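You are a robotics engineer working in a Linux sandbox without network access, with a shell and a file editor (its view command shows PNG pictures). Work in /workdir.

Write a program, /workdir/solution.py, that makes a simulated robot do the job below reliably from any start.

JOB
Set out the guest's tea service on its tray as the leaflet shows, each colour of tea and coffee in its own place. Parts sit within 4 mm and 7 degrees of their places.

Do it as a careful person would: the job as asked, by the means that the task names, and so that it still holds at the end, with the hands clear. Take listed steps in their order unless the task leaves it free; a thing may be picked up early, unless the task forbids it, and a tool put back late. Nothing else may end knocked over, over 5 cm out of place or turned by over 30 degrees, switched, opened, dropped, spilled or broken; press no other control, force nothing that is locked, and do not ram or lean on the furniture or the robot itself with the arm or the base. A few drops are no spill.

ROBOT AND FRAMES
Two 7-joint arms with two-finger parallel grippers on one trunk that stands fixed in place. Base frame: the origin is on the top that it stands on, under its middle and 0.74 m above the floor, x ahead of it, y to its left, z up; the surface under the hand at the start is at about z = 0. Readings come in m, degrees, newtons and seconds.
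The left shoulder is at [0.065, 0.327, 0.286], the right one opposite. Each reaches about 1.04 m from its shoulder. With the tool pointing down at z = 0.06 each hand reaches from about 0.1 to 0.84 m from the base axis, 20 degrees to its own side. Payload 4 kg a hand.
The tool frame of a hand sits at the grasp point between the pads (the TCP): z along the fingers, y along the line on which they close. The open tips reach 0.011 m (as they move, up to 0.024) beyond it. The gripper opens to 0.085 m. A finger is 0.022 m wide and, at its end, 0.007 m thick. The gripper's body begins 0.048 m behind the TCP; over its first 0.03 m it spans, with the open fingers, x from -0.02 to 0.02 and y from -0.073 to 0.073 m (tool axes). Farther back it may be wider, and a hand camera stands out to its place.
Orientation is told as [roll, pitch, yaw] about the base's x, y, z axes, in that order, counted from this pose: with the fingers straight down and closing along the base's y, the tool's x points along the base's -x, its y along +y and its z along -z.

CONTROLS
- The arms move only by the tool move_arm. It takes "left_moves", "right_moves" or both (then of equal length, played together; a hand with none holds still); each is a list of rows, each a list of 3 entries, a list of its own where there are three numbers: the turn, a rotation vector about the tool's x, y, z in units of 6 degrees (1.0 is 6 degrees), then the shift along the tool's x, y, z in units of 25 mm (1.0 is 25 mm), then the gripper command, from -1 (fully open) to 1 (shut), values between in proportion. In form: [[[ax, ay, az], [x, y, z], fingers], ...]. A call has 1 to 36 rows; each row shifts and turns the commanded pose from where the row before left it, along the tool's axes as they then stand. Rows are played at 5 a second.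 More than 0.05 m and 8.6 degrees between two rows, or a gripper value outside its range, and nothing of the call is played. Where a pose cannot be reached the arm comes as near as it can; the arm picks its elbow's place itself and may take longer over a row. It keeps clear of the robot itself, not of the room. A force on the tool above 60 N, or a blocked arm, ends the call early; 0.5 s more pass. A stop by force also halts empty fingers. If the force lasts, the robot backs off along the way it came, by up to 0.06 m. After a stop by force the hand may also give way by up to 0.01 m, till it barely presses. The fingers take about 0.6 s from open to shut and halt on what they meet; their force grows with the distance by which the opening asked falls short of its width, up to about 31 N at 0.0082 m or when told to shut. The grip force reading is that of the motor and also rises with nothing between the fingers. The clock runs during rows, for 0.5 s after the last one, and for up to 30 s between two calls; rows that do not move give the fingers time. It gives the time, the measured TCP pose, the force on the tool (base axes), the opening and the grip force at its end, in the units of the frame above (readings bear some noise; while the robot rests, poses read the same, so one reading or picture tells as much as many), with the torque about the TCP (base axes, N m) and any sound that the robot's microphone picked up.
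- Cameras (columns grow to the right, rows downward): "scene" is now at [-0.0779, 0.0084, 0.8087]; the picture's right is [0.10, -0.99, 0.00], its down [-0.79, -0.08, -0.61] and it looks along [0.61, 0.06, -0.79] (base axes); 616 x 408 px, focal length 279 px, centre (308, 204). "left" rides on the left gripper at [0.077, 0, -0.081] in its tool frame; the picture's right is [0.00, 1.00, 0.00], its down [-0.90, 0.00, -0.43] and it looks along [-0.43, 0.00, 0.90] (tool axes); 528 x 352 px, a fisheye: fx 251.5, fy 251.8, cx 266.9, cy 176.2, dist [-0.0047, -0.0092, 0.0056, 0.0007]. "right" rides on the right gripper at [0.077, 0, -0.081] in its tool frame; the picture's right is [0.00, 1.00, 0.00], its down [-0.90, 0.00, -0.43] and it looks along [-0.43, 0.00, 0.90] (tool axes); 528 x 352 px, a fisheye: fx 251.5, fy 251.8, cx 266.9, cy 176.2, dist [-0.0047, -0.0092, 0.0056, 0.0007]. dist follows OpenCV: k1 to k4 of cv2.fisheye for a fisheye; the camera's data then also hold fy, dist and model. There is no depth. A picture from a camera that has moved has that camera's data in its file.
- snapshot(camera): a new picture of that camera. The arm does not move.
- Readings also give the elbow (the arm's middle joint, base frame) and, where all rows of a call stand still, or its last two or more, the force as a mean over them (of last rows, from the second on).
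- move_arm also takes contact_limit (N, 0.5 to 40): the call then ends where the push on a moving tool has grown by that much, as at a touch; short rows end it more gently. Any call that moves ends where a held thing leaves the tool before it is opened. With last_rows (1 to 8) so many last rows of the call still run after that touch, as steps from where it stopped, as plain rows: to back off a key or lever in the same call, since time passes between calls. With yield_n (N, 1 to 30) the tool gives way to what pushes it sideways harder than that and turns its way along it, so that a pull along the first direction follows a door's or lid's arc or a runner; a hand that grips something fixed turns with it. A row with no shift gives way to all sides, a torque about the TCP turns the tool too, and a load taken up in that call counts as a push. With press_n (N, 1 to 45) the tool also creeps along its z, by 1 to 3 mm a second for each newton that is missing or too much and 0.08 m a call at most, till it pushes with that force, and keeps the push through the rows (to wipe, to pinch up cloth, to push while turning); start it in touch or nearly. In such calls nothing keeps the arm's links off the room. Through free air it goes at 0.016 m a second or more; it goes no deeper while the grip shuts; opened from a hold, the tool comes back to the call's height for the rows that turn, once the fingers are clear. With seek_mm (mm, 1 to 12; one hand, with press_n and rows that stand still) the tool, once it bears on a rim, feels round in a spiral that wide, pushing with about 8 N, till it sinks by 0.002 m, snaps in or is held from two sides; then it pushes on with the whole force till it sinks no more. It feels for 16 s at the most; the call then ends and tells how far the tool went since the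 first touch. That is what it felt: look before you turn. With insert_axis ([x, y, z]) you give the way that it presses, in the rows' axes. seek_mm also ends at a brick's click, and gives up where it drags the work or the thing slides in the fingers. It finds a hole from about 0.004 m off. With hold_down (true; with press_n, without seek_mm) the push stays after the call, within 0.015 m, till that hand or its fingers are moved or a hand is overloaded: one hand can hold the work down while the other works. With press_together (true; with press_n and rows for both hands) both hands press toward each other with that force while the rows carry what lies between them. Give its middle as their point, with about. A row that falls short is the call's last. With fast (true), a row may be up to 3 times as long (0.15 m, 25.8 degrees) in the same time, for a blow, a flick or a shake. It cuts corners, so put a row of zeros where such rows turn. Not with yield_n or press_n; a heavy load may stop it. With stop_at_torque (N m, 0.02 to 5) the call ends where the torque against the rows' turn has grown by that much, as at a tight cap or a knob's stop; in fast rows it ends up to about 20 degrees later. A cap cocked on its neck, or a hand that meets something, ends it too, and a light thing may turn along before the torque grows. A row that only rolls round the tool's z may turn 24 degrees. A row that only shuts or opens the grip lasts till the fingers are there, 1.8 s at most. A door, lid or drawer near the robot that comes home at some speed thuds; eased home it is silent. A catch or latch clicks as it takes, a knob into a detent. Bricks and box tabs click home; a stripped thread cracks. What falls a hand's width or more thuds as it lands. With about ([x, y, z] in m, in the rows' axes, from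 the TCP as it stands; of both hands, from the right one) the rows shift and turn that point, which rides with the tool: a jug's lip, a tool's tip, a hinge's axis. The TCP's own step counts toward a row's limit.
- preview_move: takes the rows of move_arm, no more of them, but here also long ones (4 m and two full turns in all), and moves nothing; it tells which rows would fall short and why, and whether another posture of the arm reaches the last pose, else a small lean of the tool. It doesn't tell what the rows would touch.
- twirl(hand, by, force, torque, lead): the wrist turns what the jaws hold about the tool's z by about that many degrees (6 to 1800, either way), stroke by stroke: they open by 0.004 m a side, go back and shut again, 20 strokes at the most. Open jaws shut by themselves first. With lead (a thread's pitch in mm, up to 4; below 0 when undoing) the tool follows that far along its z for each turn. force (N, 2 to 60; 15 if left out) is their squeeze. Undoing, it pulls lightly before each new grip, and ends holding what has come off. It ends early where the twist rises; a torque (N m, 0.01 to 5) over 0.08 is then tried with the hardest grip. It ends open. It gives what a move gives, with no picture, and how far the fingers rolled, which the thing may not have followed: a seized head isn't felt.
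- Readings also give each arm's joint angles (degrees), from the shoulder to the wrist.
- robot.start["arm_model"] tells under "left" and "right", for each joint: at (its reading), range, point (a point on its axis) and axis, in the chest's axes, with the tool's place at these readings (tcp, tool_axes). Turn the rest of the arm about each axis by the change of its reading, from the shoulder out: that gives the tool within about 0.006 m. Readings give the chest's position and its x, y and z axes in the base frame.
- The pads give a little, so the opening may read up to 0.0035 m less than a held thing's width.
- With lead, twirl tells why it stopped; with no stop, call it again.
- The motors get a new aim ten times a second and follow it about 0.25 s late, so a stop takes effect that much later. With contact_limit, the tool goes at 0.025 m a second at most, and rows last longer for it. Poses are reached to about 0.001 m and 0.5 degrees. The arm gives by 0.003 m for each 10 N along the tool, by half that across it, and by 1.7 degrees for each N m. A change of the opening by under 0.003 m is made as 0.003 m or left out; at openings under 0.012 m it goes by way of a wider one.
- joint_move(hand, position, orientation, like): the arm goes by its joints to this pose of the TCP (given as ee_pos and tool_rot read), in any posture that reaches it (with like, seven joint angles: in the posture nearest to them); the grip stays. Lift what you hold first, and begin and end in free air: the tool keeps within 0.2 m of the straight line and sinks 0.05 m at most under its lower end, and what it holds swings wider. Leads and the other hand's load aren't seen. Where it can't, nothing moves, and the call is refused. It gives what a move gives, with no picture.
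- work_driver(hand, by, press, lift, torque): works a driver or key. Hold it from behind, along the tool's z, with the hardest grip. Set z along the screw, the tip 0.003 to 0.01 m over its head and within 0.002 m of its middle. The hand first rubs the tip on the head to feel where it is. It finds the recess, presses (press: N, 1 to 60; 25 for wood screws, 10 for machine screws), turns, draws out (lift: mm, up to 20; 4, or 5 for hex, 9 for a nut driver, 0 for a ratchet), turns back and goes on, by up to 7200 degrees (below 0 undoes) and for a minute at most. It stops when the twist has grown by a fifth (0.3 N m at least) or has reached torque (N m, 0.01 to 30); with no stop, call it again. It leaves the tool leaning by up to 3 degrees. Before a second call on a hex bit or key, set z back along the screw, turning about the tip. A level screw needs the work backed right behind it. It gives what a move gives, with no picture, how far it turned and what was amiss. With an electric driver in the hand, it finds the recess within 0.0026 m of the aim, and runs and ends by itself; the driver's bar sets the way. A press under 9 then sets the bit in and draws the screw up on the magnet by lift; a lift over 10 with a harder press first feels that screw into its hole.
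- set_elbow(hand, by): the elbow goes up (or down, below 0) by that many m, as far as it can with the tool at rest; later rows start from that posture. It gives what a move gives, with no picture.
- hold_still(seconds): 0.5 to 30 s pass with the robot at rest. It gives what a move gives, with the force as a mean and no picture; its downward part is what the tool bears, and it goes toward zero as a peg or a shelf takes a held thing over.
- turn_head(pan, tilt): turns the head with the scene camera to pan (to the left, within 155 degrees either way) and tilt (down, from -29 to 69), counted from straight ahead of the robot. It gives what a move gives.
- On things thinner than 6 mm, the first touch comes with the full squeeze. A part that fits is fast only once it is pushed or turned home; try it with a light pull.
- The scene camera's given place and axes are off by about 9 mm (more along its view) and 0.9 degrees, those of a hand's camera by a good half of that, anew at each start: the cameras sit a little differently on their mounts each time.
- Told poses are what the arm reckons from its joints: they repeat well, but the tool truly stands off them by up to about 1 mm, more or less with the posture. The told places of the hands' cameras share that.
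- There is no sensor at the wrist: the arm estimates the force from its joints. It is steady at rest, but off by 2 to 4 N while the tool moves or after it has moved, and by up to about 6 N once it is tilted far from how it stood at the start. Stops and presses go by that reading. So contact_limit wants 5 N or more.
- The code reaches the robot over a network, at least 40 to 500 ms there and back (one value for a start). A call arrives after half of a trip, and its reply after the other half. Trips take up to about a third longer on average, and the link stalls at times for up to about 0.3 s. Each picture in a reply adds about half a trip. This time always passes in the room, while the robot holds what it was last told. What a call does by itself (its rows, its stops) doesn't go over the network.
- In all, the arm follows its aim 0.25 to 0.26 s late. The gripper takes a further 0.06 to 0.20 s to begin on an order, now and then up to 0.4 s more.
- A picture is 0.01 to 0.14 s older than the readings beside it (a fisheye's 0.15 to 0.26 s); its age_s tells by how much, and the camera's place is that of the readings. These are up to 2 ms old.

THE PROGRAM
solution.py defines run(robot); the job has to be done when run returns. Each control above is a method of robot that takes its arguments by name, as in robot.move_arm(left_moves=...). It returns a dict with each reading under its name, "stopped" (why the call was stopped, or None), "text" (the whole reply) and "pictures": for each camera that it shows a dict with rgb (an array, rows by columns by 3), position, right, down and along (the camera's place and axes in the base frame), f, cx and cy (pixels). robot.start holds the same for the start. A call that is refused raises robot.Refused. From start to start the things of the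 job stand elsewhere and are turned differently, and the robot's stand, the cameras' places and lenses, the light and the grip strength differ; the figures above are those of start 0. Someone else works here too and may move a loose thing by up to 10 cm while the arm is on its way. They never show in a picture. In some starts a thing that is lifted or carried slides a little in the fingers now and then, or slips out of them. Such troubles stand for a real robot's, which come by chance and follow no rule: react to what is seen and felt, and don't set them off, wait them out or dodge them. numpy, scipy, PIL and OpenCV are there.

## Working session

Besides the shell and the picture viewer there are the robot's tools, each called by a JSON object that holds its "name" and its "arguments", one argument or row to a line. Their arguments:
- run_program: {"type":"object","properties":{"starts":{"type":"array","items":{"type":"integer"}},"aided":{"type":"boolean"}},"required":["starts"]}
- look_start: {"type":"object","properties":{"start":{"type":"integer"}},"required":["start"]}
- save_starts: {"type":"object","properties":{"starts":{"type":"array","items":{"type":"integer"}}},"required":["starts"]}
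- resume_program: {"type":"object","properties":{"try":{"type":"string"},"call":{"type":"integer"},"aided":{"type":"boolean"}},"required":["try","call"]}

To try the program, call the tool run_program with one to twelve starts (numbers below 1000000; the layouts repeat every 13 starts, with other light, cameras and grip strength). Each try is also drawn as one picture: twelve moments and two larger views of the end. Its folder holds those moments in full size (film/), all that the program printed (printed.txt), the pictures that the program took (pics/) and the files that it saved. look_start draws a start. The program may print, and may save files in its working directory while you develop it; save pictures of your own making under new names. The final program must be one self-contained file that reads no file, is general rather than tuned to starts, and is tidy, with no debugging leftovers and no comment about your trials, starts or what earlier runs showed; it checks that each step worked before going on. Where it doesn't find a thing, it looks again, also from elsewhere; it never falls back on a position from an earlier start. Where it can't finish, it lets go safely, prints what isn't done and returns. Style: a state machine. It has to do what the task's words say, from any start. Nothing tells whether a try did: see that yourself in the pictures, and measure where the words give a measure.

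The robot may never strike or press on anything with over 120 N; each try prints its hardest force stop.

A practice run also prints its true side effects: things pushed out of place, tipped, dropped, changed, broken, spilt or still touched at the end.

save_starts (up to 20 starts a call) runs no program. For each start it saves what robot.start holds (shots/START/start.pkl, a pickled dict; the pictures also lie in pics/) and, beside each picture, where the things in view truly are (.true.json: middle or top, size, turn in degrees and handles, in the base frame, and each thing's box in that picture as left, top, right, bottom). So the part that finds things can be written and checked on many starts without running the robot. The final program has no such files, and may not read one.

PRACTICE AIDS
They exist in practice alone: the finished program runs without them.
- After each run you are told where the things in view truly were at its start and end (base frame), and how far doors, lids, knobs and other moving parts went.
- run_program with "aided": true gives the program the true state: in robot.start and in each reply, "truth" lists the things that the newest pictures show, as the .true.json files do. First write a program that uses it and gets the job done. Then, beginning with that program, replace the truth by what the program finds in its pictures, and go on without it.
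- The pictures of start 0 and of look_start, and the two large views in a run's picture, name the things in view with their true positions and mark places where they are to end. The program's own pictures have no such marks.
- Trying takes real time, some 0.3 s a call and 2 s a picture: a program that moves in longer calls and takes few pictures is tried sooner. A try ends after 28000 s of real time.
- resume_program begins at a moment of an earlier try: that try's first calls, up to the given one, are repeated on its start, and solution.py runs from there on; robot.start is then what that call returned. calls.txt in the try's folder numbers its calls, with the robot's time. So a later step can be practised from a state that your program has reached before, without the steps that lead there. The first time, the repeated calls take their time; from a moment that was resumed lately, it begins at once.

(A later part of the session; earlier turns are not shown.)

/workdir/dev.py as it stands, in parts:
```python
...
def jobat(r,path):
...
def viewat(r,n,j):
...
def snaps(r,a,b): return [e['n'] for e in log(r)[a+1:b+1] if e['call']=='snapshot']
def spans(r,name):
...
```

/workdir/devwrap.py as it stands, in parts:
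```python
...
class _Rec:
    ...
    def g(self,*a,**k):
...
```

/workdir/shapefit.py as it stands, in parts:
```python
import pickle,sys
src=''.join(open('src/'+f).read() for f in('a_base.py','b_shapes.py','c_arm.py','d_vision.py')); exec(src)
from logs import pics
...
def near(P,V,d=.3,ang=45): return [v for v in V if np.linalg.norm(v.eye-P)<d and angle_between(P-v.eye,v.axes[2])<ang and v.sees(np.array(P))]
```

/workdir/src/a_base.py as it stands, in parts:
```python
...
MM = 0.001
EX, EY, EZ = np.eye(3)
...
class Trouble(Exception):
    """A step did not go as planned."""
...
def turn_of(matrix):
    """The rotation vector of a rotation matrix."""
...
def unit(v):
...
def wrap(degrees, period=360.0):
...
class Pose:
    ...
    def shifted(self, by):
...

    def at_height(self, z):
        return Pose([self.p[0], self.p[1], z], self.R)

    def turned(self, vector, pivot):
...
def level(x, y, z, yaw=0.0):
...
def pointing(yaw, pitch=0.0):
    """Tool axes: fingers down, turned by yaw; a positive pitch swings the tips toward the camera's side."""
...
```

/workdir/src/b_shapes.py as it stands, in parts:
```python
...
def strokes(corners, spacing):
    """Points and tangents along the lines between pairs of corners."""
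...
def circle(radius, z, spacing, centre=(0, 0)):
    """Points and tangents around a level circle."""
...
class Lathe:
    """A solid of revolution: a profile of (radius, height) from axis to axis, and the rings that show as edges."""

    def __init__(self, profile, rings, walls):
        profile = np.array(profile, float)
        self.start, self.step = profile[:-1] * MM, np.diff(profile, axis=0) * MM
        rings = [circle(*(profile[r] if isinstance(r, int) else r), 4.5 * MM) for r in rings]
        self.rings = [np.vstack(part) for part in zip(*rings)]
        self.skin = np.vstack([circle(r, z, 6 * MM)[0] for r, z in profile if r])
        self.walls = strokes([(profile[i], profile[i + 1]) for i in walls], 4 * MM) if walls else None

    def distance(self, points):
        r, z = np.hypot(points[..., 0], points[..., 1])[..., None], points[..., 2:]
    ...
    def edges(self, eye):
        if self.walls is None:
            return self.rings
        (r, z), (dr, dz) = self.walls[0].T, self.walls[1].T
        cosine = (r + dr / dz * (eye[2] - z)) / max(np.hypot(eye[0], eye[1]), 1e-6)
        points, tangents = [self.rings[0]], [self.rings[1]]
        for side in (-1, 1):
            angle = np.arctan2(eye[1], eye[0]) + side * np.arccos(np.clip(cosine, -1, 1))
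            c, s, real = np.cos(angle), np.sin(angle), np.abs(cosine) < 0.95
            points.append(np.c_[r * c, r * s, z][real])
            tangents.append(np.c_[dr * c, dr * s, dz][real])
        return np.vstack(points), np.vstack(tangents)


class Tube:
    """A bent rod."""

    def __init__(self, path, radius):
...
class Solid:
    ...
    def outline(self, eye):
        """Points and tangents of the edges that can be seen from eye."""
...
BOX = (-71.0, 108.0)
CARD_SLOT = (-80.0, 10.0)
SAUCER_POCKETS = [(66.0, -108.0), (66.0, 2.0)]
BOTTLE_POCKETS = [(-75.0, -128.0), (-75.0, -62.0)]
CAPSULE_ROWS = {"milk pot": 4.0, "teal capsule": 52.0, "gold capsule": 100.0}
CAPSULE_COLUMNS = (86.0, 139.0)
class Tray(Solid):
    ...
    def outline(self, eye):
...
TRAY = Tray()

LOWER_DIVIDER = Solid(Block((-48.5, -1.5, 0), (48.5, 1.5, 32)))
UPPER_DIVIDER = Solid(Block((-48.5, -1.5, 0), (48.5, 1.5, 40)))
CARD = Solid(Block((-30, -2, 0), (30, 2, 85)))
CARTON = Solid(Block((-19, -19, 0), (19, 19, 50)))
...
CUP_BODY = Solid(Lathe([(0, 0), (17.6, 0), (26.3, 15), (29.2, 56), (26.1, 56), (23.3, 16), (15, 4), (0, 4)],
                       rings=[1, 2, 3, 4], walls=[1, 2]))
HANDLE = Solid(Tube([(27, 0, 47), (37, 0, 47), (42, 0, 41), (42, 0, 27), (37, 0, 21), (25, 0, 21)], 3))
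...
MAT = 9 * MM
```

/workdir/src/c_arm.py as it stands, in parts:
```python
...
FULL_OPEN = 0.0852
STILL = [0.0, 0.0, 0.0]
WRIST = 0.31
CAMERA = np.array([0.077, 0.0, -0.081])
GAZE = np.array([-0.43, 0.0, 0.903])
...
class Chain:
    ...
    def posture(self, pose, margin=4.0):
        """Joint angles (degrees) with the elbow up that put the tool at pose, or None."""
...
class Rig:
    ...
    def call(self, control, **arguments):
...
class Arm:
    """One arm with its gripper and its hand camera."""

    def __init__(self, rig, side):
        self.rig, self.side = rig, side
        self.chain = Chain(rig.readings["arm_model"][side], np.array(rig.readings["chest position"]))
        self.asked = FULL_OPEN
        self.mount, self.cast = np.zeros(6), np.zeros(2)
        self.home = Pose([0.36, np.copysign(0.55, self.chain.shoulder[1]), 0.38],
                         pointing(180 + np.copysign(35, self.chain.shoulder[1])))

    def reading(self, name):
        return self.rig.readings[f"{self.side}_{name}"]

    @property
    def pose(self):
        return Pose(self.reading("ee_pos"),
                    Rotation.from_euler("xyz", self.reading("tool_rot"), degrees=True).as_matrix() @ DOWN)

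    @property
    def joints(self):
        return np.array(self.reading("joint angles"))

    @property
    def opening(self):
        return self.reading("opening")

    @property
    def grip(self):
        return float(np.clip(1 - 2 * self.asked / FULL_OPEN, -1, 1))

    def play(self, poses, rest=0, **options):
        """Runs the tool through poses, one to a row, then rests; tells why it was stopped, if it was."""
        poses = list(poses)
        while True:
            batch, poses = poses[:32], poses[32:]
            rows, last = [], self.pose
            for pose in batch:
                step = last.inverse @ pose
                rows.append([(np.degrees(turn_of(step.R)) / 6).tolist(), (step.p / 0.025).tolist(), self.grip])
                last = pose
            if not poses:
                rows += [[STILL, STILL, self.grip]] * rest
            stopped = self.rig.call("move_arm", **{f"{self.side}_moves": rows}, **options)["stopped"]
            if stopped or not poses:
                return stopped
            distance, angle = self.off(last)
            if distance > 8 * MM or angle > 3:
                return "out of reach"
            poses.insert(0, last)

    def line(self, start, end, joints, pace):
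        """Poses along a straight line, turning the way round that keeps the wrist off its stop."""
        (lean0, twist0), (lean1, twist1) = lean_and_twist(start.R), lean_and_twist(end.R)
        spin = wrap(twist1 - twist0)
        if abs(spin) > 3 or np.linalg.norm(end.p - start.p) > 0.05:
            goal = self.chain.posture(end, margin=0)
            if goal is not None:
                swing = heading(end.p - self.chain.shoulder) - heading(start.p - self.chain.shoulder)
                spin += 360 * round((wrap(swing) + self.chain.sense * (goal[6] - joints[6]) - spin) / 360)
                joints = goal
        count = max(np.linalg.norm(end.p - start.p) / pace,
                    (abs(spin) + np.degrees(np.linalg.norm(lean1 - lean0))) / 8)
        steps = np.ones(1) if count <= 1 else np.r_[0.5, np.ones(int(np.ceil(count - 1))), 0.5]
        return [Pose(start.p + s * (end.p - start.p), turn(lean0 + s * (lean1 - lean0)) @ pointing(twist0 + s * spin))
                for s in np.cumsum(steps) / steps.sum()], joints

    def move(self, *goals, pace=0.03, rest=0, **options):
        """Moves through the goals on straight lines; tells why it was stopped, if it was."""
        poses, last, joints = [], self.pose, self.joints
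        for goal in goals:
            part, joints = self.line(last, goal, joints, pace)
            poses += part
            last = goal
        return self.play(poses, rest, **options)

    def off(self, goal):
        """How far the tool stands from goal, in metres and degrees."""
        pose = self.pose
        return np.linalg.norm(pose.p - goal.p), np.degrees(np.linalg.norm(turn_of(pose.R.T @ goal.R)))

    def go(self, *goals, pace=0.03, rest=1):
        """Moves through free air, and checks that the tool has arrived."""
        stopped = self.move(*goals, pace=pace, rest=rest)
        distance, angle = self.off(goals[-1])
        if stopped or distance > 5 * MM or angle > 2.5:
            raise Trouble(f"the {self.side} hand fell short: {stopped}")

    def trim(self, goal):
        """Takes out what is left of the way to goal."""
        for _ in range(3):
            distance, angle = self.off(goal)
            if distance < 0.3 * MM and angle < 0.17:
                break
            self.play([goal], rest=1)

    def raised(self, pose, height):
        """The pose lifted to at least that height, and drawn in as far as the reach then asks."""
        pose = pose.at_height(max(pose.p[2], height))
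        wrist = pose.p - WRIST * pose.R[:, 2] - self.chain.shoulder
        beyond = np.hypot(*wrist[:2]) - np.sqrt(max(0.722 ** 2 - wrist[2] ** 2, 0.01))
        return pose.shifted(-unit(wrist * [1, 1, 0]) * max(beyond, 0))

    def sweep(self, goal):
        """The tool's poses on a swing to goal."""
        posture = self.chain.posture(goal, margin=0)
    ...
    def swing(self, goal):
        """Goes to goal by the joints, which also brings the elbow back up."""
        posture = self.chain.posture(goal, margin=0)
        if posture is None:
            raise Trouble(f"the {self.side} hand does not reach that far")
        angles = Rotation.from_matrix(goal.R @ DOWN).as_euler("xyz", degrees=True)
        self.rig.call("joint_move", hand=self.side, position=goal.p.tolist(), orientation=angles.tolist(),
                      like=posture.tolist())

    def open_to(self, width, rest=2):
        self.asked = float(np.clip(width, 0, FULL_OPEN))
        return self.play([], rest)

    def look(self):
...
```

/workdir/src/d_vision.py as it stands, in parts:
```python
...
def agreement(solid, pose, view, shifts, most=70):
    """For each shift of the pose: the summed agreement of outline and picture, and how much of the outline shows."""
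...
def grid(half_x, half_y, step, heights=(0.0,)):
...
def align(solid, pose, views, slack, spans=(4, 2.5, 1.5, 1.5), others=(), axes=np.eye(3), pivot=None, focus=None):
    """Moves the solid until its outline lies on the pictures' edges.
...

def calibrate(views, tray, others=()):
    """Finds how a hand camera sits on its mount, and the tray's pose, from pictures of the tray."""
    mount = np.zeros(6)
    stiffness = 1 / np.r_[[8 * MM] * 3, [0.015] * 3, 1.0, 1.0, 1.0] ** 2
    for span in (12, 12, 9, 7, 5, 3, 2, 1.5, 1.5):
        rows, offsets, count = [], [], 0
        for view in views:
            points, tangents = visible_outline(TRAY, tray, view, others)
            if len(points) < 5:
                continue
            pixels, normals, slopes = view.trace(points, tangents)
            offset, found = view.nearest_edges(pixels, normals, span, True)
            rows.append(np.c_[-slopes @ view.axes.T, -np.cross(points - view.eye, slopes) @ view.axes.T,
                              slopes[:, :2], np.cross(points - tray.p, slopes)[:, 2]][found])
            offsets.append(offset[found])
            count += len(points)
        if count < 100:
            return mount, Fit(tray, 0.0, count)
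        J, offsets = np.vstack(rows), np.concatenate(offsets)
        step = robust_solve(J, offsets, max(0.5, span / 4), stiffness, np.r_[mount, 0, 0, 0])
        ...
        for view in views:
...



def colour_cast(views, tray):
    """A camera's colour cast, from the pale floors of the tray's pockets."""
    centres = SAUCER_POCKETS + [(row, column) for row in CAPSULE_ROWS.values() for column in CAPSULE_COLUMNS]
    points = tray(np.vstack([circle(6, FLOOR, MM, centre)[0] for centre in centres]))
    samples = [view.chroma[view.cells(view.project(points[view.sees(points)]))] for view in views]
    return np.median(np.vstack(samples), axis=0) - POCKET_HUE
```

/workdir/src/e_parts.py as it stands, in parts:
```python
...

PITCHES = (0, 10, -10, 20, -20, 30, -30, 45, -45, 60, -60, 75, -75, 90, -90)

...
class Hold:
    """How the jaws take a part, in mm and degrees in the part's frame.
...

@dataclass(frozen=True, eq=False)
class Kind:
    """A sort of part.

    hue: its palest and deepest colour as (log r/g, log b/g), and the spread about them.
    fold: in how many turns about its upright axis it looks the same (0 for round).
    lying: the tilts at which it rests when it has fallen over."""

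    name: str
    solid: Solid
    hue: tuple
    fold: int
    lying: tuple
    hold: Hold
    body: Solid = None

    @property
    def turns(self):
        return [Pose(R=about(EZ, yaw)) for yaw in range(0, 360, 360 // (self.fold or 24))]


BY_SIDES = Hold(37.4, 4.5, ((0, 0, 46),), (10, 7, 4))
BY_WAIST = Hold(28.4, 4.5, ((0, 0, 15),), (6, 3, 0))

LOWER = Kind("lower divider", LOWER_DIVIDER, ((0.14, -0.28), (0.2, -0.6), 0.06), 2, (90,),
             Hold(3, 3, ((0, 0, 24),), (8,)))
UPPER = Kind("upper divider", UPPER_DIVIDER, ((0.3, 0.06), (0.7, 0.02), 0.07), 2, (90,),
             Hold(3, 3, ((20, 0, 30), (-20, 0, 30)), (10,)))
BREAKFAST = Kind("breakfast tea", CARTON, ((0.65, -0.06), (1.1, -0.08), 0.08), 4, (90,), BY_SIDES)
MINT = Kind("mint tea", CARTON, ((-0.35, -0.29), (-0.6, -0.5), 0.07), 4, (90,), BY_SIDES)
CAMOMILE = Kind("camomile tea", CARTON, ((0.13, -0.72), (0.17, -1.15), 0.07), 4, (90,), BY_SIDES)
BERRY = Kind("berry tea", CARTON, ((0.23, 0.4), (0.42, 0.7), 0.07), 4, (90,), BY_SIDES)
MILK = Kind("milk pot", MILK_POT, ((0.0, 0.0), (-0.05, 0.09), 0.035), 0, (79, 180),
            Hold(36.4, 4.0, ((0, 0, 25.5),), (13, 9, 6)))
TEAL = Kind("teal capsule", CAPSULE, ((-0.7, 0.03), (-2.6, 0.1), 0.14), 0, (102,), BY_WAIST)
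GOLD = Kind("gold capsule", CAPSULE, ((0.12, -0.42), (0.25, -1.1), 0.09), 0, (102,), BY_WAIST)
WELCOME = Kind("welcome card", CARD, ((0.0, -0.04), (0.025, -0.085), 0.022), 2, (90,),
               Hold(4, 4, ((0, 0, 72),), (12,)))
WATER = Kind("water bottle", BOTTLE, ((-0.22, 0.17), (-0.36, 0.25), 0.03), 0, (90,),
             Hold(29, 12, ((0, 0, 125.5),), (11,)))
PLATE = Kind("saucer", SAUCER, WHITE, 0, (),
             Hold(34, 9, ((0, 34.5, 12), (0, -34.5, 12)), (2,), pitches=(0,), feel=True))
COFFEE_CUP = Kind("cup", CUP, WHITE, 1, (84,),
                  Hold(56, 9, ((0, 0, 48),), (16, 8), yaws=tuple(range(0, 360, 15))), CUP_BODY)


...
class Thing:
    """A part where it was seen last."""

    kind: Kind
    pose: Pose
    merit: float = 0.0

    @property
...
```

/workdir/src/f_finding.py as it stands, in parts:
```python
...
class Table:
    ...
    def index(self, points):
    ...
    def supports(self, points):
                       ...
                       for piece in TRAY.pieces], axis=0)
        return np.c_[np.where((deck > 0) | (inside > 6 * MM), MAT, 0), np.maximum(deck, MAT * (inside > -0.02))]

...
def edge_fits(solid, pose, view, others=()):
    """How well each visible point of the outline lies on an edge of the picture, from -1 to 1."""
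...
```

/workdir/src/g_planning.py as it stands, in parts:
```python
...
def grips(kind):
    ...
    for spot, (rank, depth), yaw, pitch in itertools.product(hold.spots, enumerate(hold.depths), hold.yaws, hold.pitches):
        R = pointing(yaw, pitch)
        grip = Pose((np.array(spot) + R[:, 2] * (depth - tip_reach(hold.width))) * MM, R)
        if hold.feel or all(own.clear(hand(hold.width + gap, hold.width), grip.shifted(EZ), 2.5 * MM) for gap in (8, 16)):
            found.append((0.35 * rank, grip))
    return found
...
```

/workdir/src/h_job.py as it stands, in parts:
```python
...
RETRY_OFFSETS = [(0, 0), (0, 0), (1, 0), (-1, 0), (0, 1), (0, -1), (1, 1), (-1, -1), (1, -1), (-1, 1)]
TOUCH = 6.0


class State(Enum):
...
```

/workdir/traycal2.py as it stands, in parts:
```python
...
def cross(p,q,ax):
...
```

View /workdir/v/a.png

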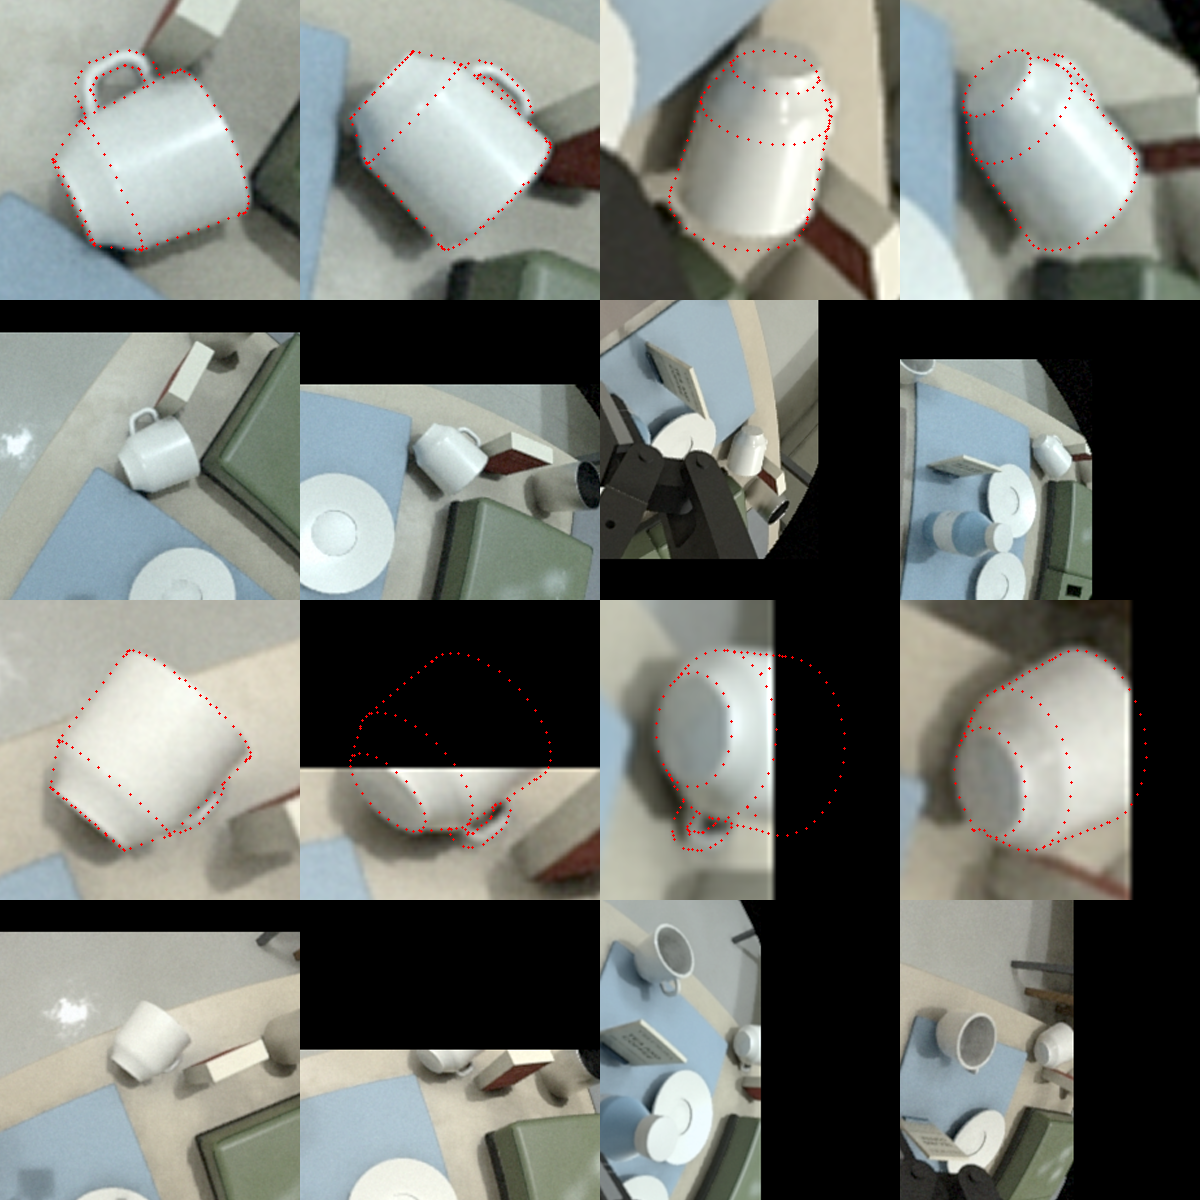

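```bash
cd /workdir && cp -r src src_v1 && python - <<'E'
import re
def sub(f,a,b,n=1):
    s=open('src/'+f).read(); assert s.count(a)>=1,(f,a); open('src/'+f,'w').write(s.replace(a,b) if n==0 else s.replace(a,b,n))
# ---- shapes
sub('b_shapes.py','''    """A solid of revolution: a profile of (radius, height) from axis to axis, and the rings that show as edges."""

    def __init__(self, profile, rings, walls):
''','''    """A solid of revolution: a profile of (radius, height) from axis to axis.

    Its rings show as edges; its walls, and the bend between two of them, show only in outline."""

    def __init__(self, profile, rings, walls, bend=None):
''')
sub('b_shapes.py','''        self.walls = strokes([(profile[i], profile[i + 1]) for i in walls], 4 * MM) if walls else None
''','''        self.walls = strokes([(profile[i], profile[i + 1]) for i in walls], 4 * MM) if walls else None
        self.bend = bend and (*circle(*profile[bend], 4.5 * MM), self.step[bend - 1:bend + 1])
''')
sub('b_shapes.py','''            tangents.append(np.c_[dr * c, dr * s, dz][real])
''','''            tangents.append(np.c_[dr * c, dr * s, dz][real])
        if self.bend:
            ring, along, slopes = self.bend
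            below, above = (((eye - ring) * (dz * np.cross(along, EZ) - dr * EZ)).sum(axis=1) for dr, dz in slopes)
            points.append(ring[below * above < 0])
            tangents.append(along[below * above < 0])
''')
sub('b_shapes.py','rings=[1, 2, 3, 4], walls=[1, 2]))','rings=[1, 3, 4], walls=[1, 2], bend=2))')
sub('b_shapes.py','''

LOWER_DIVIDER =''','''
LOWER_DIVIDER =''')
sub('a_base.py','''    def at_height(self, z):''','''    def apart(self, other, points):
        """How far the points move, at the most, from this pose to the other."""
        return float(np.linalg.norm(self(points) - other(points), axis=1).max())

    def at_height(self, z):''')
# ---- arm
s=open('src/c_arm.py').read()
a=s.index('    def play(self'); b=s.index('    def line(self')
s=s[:a]+'''    @property
    def holding(self):
        return self.opening - self.asked > 1 * MM

    def play(self, poses, rest=0, **options):
        """Runs the tool through poses, one to a row, then rests; tells why it was stopped, if it was."""
        poses = list(poses)
        while True:
            batch, poses = poses[:33], poses[33:]
            rows, last = [], self.aimed
            for pose in batch:
                step = last.inverse @ pose
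                rows.append([(np.degrees(turn_of(step.R)) / 6).tolist(), (step.p / 0.025).tolist(), self.grip])
                last = pose
            if not poses:
                rows += [[STILL, STILL, self.grip]] * rest
            reply = self.rig.call("move_arm", **{f"{self.side}_moves": rows}, **options)
            distance, angle = self.off(last)
            stopped = reply["stopped"] or ("out of reach" if distance > 6 * MM or angle > 2.5 else None)
            self.aimed = self.pose if stopped else last
            if stopped or not poses:
                return stopped

'''+s[b:]
a=s.index('    def move(self'); b=s.index('    def raised(self')
s=s[:a]+'''    def off(self, goal):
        """How far the tool stands from goal, in metres and degrees."""
        pose = self.pose
        return np.linalg.norm(pose.p - goal.p), np.degrees(np.linalg.norm(turn_of(pose.R.T @ goal.R)))

    def go(self, *goals, pace=0.03, rest=1):
        """Moves through free air on straight lines, and checks that the tool has arrived."""
        poses, last, joints = [], self.aimed, self.joints
        for goal in goals:
            part, joints = self.line(last, goal, joints, pace)
            poses += part
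            last = goal
        stopped = self.play(poses, rest)
        if not stopped and self.off(last)[0] > 2.5 * MM:
            self.aimed = self.pose
            stopped = self.play([last], rest)
        if stopped:
            raise Trouble(f"the {self.side} hand fell short: {stopped}")

    def feel(self, point, pace, force=TOUCH):
        """Shifts the tool toward the point until it touches something; tells how far short of the point it is."""
        start = self.aimed
        way, length = unit(point - start.p), np.linalg.norm(point - start.p)
        steps = np.linspace(0, length, min(int(length / pace) + 2, 34))[1:]
        if self.play([start.shifted(way * step) for step in steps], rest=1, contact_limit=force):
            self.aimed = start.shifted(way * (way @ (self.pose.p - start.p)))
        return float(way @ (point - self.pose.p))

'''+s[b:]
s=s.replace('''                      like=posture.tolist())
''','''                      like=posture.tolist())
        self.aimed = goal
        if self.off(goal)[0] > 3 * MM:
            self.aimed = self.pose
            raise Trouble(f"the {self.side} arm was stopped on its swing")
''')
s=s.replace('''        self.asked = FULL_OPEN
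''','''        self.aimed, self.asked = self.pose, FULL_OPEN
''',1)
s=s.replace('''    """One arm with its gripper and its hand camera."""''','''    """One arm with its gripper and its hand camera; aimed and asked are the pose and the opening last commanded."""''')
s=s.replace("WRIST = 0.31\n","TOUCH = 6.0\nWRIST = 0.31\n")
open('src/c_arm.py','w').write(s)
sub('d_vision.py','''count)



def colour_cast''','''count)


def colour_cast''')
sub('d_vision.py','''def calibrate(views''','''def seek_tray(views, near, reach, spread):
    """The level pose, within reach (m, x and y) and spread (degrees) of near, at which the tray shows best."""
    distance = min(np.linalg.norm(view.eye - near.p) for view in views)
    shifts, guesses = grid(*reach, 0.003 + 0.004 * distance), []
    for yaw in range(-spread, spread + 1, 2 if distance < 0.6 else 4):
        pose = level(*near.p, near.yaw + yaw)
        scores = np.mean([agreement(TRAY, pose, view, shifts, 150)[0] for view in views], axis=0)
        guesses.append((scores.max(), pose.shifted(shifts[scores.argmax()])))
    return max(guesses, key=lambda pair: pair[0])


def calibrate(views''')
# ---- parts
sub('e_parts.py','PITCHES = (0, 10, -10, 20, -20, 30, -30, 45, -45, 60, -60, 75, -75, 90, -90)','PITCHES = (0, 10, -10, 20, -20, *range(30, 136, 15), *range(-30, -136, -15))')
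sub('e_parts.py','''    lying: the tilts at which it rests when it has fallen over."""''','''    lying: the tilts at which it rests when it has fallen over, and rolls: its turns about its own axis then.
    body: the part without its handle."""''')
sub('e_parts.py','''    body: Solid = None
''','''    body: Solid = None
    rolls: tuple = (0, 180)
''')
sub('e_parts.py','''(84,),
                  Hold(56, 9, ((0, 0, 48),), (16, 8), yaws=tuple(range(0, 360, 15))), CUP_BODY)''','''(86,),
                  Hold(56, 9, ((0, 0, 48), (0, 0, 36)), (16, 8, 4), yaws=tuple(range(-180, 180, 15))), CUP_BODY, (50, -50))''')
sub('e_parts.py','''    """A part where it was seen last."""

    kind: Kind
    pose: Pose
    merit: float = 0.0
''','''    """A part where it was seen last; studied once it has been looked at there from all sides."""

    kind: Kind
    pose: Pose
    merit: float = 0.0
    studied: bool = False

    @property
    def fallen(self):
        return self.pose.tilt > 35
''')
s=open('src/e_parts.py').read()
a=s.index('@dataclass(frozen=True, eq=False)\nclass Place')
s=s[:a]+'''@dataclass(frozen=True, eq=False)
class Place:
    """Where a part belongs, in mm and degrees in the tray's frame.

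    entry is how deep the part goes in; drops are the heights from which it may be let go there."""

    kind: Kind
    at: tuple
    yaw: float
    entry: float
    drops: tuple = (0,)

    def on(self, tray):
        return tray @ level(*np.array(self.at) * MM, self.yaw)

    def holds(self, thing, tray):
        """Whether the part sits in this place."""
        off = self.on(tray).inverse @ thing.pose
        return (thing.kind is self.kind and np.hypot(*off.p[:2]) < 4 * MM and abs(off.p[2]) < 3 * MM and off.tilt < 6
                and (not self.kind.fold or abs(wrap(off.yaw, 360 / self.kind.fold)) < 6))


def carton_place(kind, x, y):
    return Place(kind, (BOX[0] + 23.6 * x, BOX[1] + 23.6 * y, 8), 0, 40, drops=(0, 3, 6))


LEAFLET_STEPS = [
    Place(LOWER, (*BOX, 8), 90, 26),
    Place(UPPER, (*BOX, 8), 0, 32),
    carton_place(BREAKFAST, -1, -1), carton_place(MINT, -1, 1),
    carton_place(CAMOMILE, 1, -1), carton_place(BERRY, 1, 1),
    *(Place(kind, (CAPSULE_ROWS[kind.name], column, 7), 0, 8)
      for kind in (MILK, TEAL, GOLD) for column in CAPSULE_COLUMNS),
    *(Place(WATER, (*pocket, 7), 0, 20) for pocket in BOTTLE_POCKETS),
    Place(WELCOME, (*CARD_SLOT, 7.5), 90, 20),
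    *(Place(PLATE, (*pocket, 7), 0, 8) for pocket in SAUCER_POCKETS),
    *(Place(COFFEE_CUP, (*pocket, 16), 90, 5) for pocket in SAUCER_POCKETS),
]
'''
open('src/e_parts.py','w').write(s)
# ---- finding
sub('f_finding.py','''        return np.c_[np.where((deck > 0) | (inside > 6 * MM), MAT, 0), np.maximum(deck, MAT * (inside > -0.02))]''',
'''        return np.c_[np.where(deck > 0, 7.5 * MM, MAT * (inside > 6 * MM)), np.maximum(deck, MAT * (inside > -0.02))]''')
open('src/f_finding.py','a').write('''

def in_hand(kind, held, view):
    """The held part's pose in the tool's frame, and how well it fits the picture.

    The part may have slid along the pads or swung about the line between them."""
    solid, pose, closing = kind.solid, view.tool @ held, view.tool.R[:, 1]
    axes = np.c_[np.cross(closing, pose.R[:, 2]), closing, pose.R[:, 2]]
    shifts, guesses = grid(0.01, 0.02, 0.002)[:, [0, 2, 1]] @ axes.T, []
    for swing in range(-36, 37, 4):
        swung = pose.turned(closing * np.radians(swing), view.tool(EZ * 0.012))
        fits, seen = agreement(solid, swung, view, shifts)
        score = fits / (seen + 0.1) - 0.001 * abs(swing) - 3 * np.linalg.norm(shifts, axis=1)
        guesses.append((score.max(), swung.shifted(shifts[score.argmax()])))
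    fits = []
    for bonus, start in [(0.05, pose)] + [(0, start) for _, start in sorted(guesses, key=lambda pair: -pair[0])[:3]]:
        fit = align(solid, start, [view], (3, 0.4, 4, 0, 6, 4 * (kind.fold == 1)), axes=axes, pivot=start(solid.middle * EZ))
        edges = edge_fits(solid, fit.pose, view)
        fits.append((bonus + edges.sum() / (len(edges) + 3), fit.pose))
    score, pose = max(fits, key=lambda pair: pair[0])
    return view.tool.inverse @ pose, score
''')
sub('g_planning.py','''        R = pointing(yaw, pitch)
''','''        R = pointing(180 + yaw, pitch)
''')
sub('g_planning.py','found.append((0.35 * rank, grip))','found.append((0.35 * rank + 0.1 * hold.spots.index(spot) + (yaw / 160) ** 2, grip))')
E
cat > t7.py <<'E'
from dev import *
r=sys.argv[1]; rng=np.random.default_rng(0)
G=[g for g in spans(r,'grasp') if 'CARRY' in g[3]]
for (a0,b0,f0,l0),(a,b,f,l) in zip(G,spans(r,'seat')):
    j=jobat(r,f); v=viewat(r,snaps(r,a,b)[0],j); v0=viewat(r,snaps(r,a0,b0)[0],j); k=j.plan.thing.kind
    d=lambda A,B:np.r_[((A.p-B.p)/MM),np.degrees(turn_of(A.R@B.R.T))[1:]].round(1)
    t=time.time(); h0,s0=in_hand(k,j.held,v0); t=time.time()-t; h1,s1=in_hand(k,h0,v)
    o=f"{k.name[:7]:7} {t:.1f}s first {d(h0,j.held)} {s0:.2f} second {d(h1,h0)} {s1:.2f} {h1.apart(h0,k.solid.skin)/MM:.1f} |"
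    for sl,sw in((4,0),(10,0),(3,10),(6,-20)):
        h=h1.shifted(-EZ*sl*MM).turned(EY*np.radians(sw),EZ*.012); h2,_=in_hand(k,h,v); o+=f" {h2.apart(h1,k.solid.skin)/MM:.1f}"
    print(o)
E
python t7.py 16
```

```text
lower d 0.1s first [ 0.3  0.2 -2.3  0.2  0. ] 0.90 second [-0.6 -0.7  0.7  0.1 -0. ] 0.83 1.2 | 2.8 11.0 10.2 37.6
upper d 0.1s first [-0.4  0.1  1.   0.   0. ] 0.90 second [-0.4 -0.6 -0.3 -0.2 -0. ] 0.82 0.9 | 4.3 11.8 10.5 9.3
breakfa 0.1s first [-0.2 -0.2 -1.4 -0.3 -0. ] 0.93 second [-0.  -0.1  1.2  0.6 -0. ] 0.88 1.5 | 0.1 0.1 0.1 0.0
mint te 0.1s first [ 0.2  0.5 -1.6  0.4  0. ] 0.87 second [-0.4 -0.6  0.5 -0.3 -0. ] 0.76 0.9 | 1.8 0.6 0.6 0.6
camomil 0.1s first [ 0.5  0.4 -1.1 -0.5 -0. ] 0.92 second [-0.1 -0.5  0.   0.3 -0. ] 0.86 0.6 | 1.9 0.8 0.8 0.9
berry t 0.1s first [-0.7  0.2 -1.2 -0.2 -0. ] 0.89 second [ 1.3 -0.3  0.4 -0.  -0. ] 0.79 1.4 | 0.1 0.8 0.7 0.5
milk po 0.1s first [ 0.7  0.3 -0.7 -0.1 -0. ] 0.88 second [-0.  -0.6 -0.  -0.4 -0. ] 0.91 0.7 | 0.2 0.2 0.3 0.3
milk po 0.1s first [ 1.1 -0.3 -0.9 -0.3 -0. ] 0.87 second [-1.2 -0.1  0.4  0.1  0. ] 0.89 1.3 | 0.3 0.9 0.3 0.4
teal ca 0.1s first [-0.1  0.4 -1.4 -0.   0. ] 0.68 second [-0.4 -0.4  1.5 -0.8  0. ] 0.69 1.9 | 0.6 27.4 1.1 27.5
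teal ca 0.1s first [-0.7 -0.4 -1.1 -0.7 -0. ] 0.72 second [ 0.5 -0.   1.5  0.   0. ] 0.59 1.6 | 0.1 27.7 0.1 27.9
gold ca 0.1s first [ 0.4  0.6 -0.4 -0.5  0. ] 0.65 second [-7.7 -0.1 23.3 15.   0. ] 0.63 30.5 | 2.7 5.7 2.8 3.2
gold ca 0.1s first [ 0.2  0.1 -0.2 -0.3  0. ] 0.73 second [-1.1 -0.2  0.4 -1.2 -0. ] 0.65 1.3 | 20.5 28.2 0.3 28.1
water b 0.1s first [-62.7  -0.  -19.5 -31.2  -0. ] 0.67 second [63.6 -0.  17.9 31.3 -0. ] 0.85 67.5 | 0.5 0.2 0.3 0.2
water b 0.1s first [ 0.4  0.7 -1.9  0.  -0. ] 0.68 second [ 0.3 -1.2 -0.5 -0.2 -0. ] 0.87 1.5 | 0.2 0.2 0.5 0.3
welcome 0.1s first [ 0.4 -0.7 -1.5  0.5  0. ] 0.62 second [-2.3  0.2 -6.8 -3.3  0. ] 0.69 8.7 | 5.6 11.8 9.0 9.1
saucer  0.1s first [-0.9  0.3  1.9 -0.9  0. ] 0.79 second [ 1.4 -0.7 -4.6  1.1  0. ] 0.83 5.7 | 1.1 1.0 1.1 1.2
saucer  0.1s first [ 0.3  0.3  1.2 -0.2 -0. ] 0.84 second [ 0.8 -0.4 -2.4 -1.3  0. ] 0.83 3.8 | 0.6 0.7 0.8 0.3
cup     0.1s first [-0.3 -0.6  1.3 -0.4  1.3] 0.72 second [-1.7 -0.5 -0.1 -0.6 -2.6] 0.67 2.8 | 1.6 1.5 3.5 3.0
cup     0.1s first [ 0.3 -0.2 -1.  -0.1  0.7] 0.71 second [-1.2 -0.7  0.4 -0.9 -0.4] 0.65 1.6 | 0.8 0.9 0.7 0.8
```

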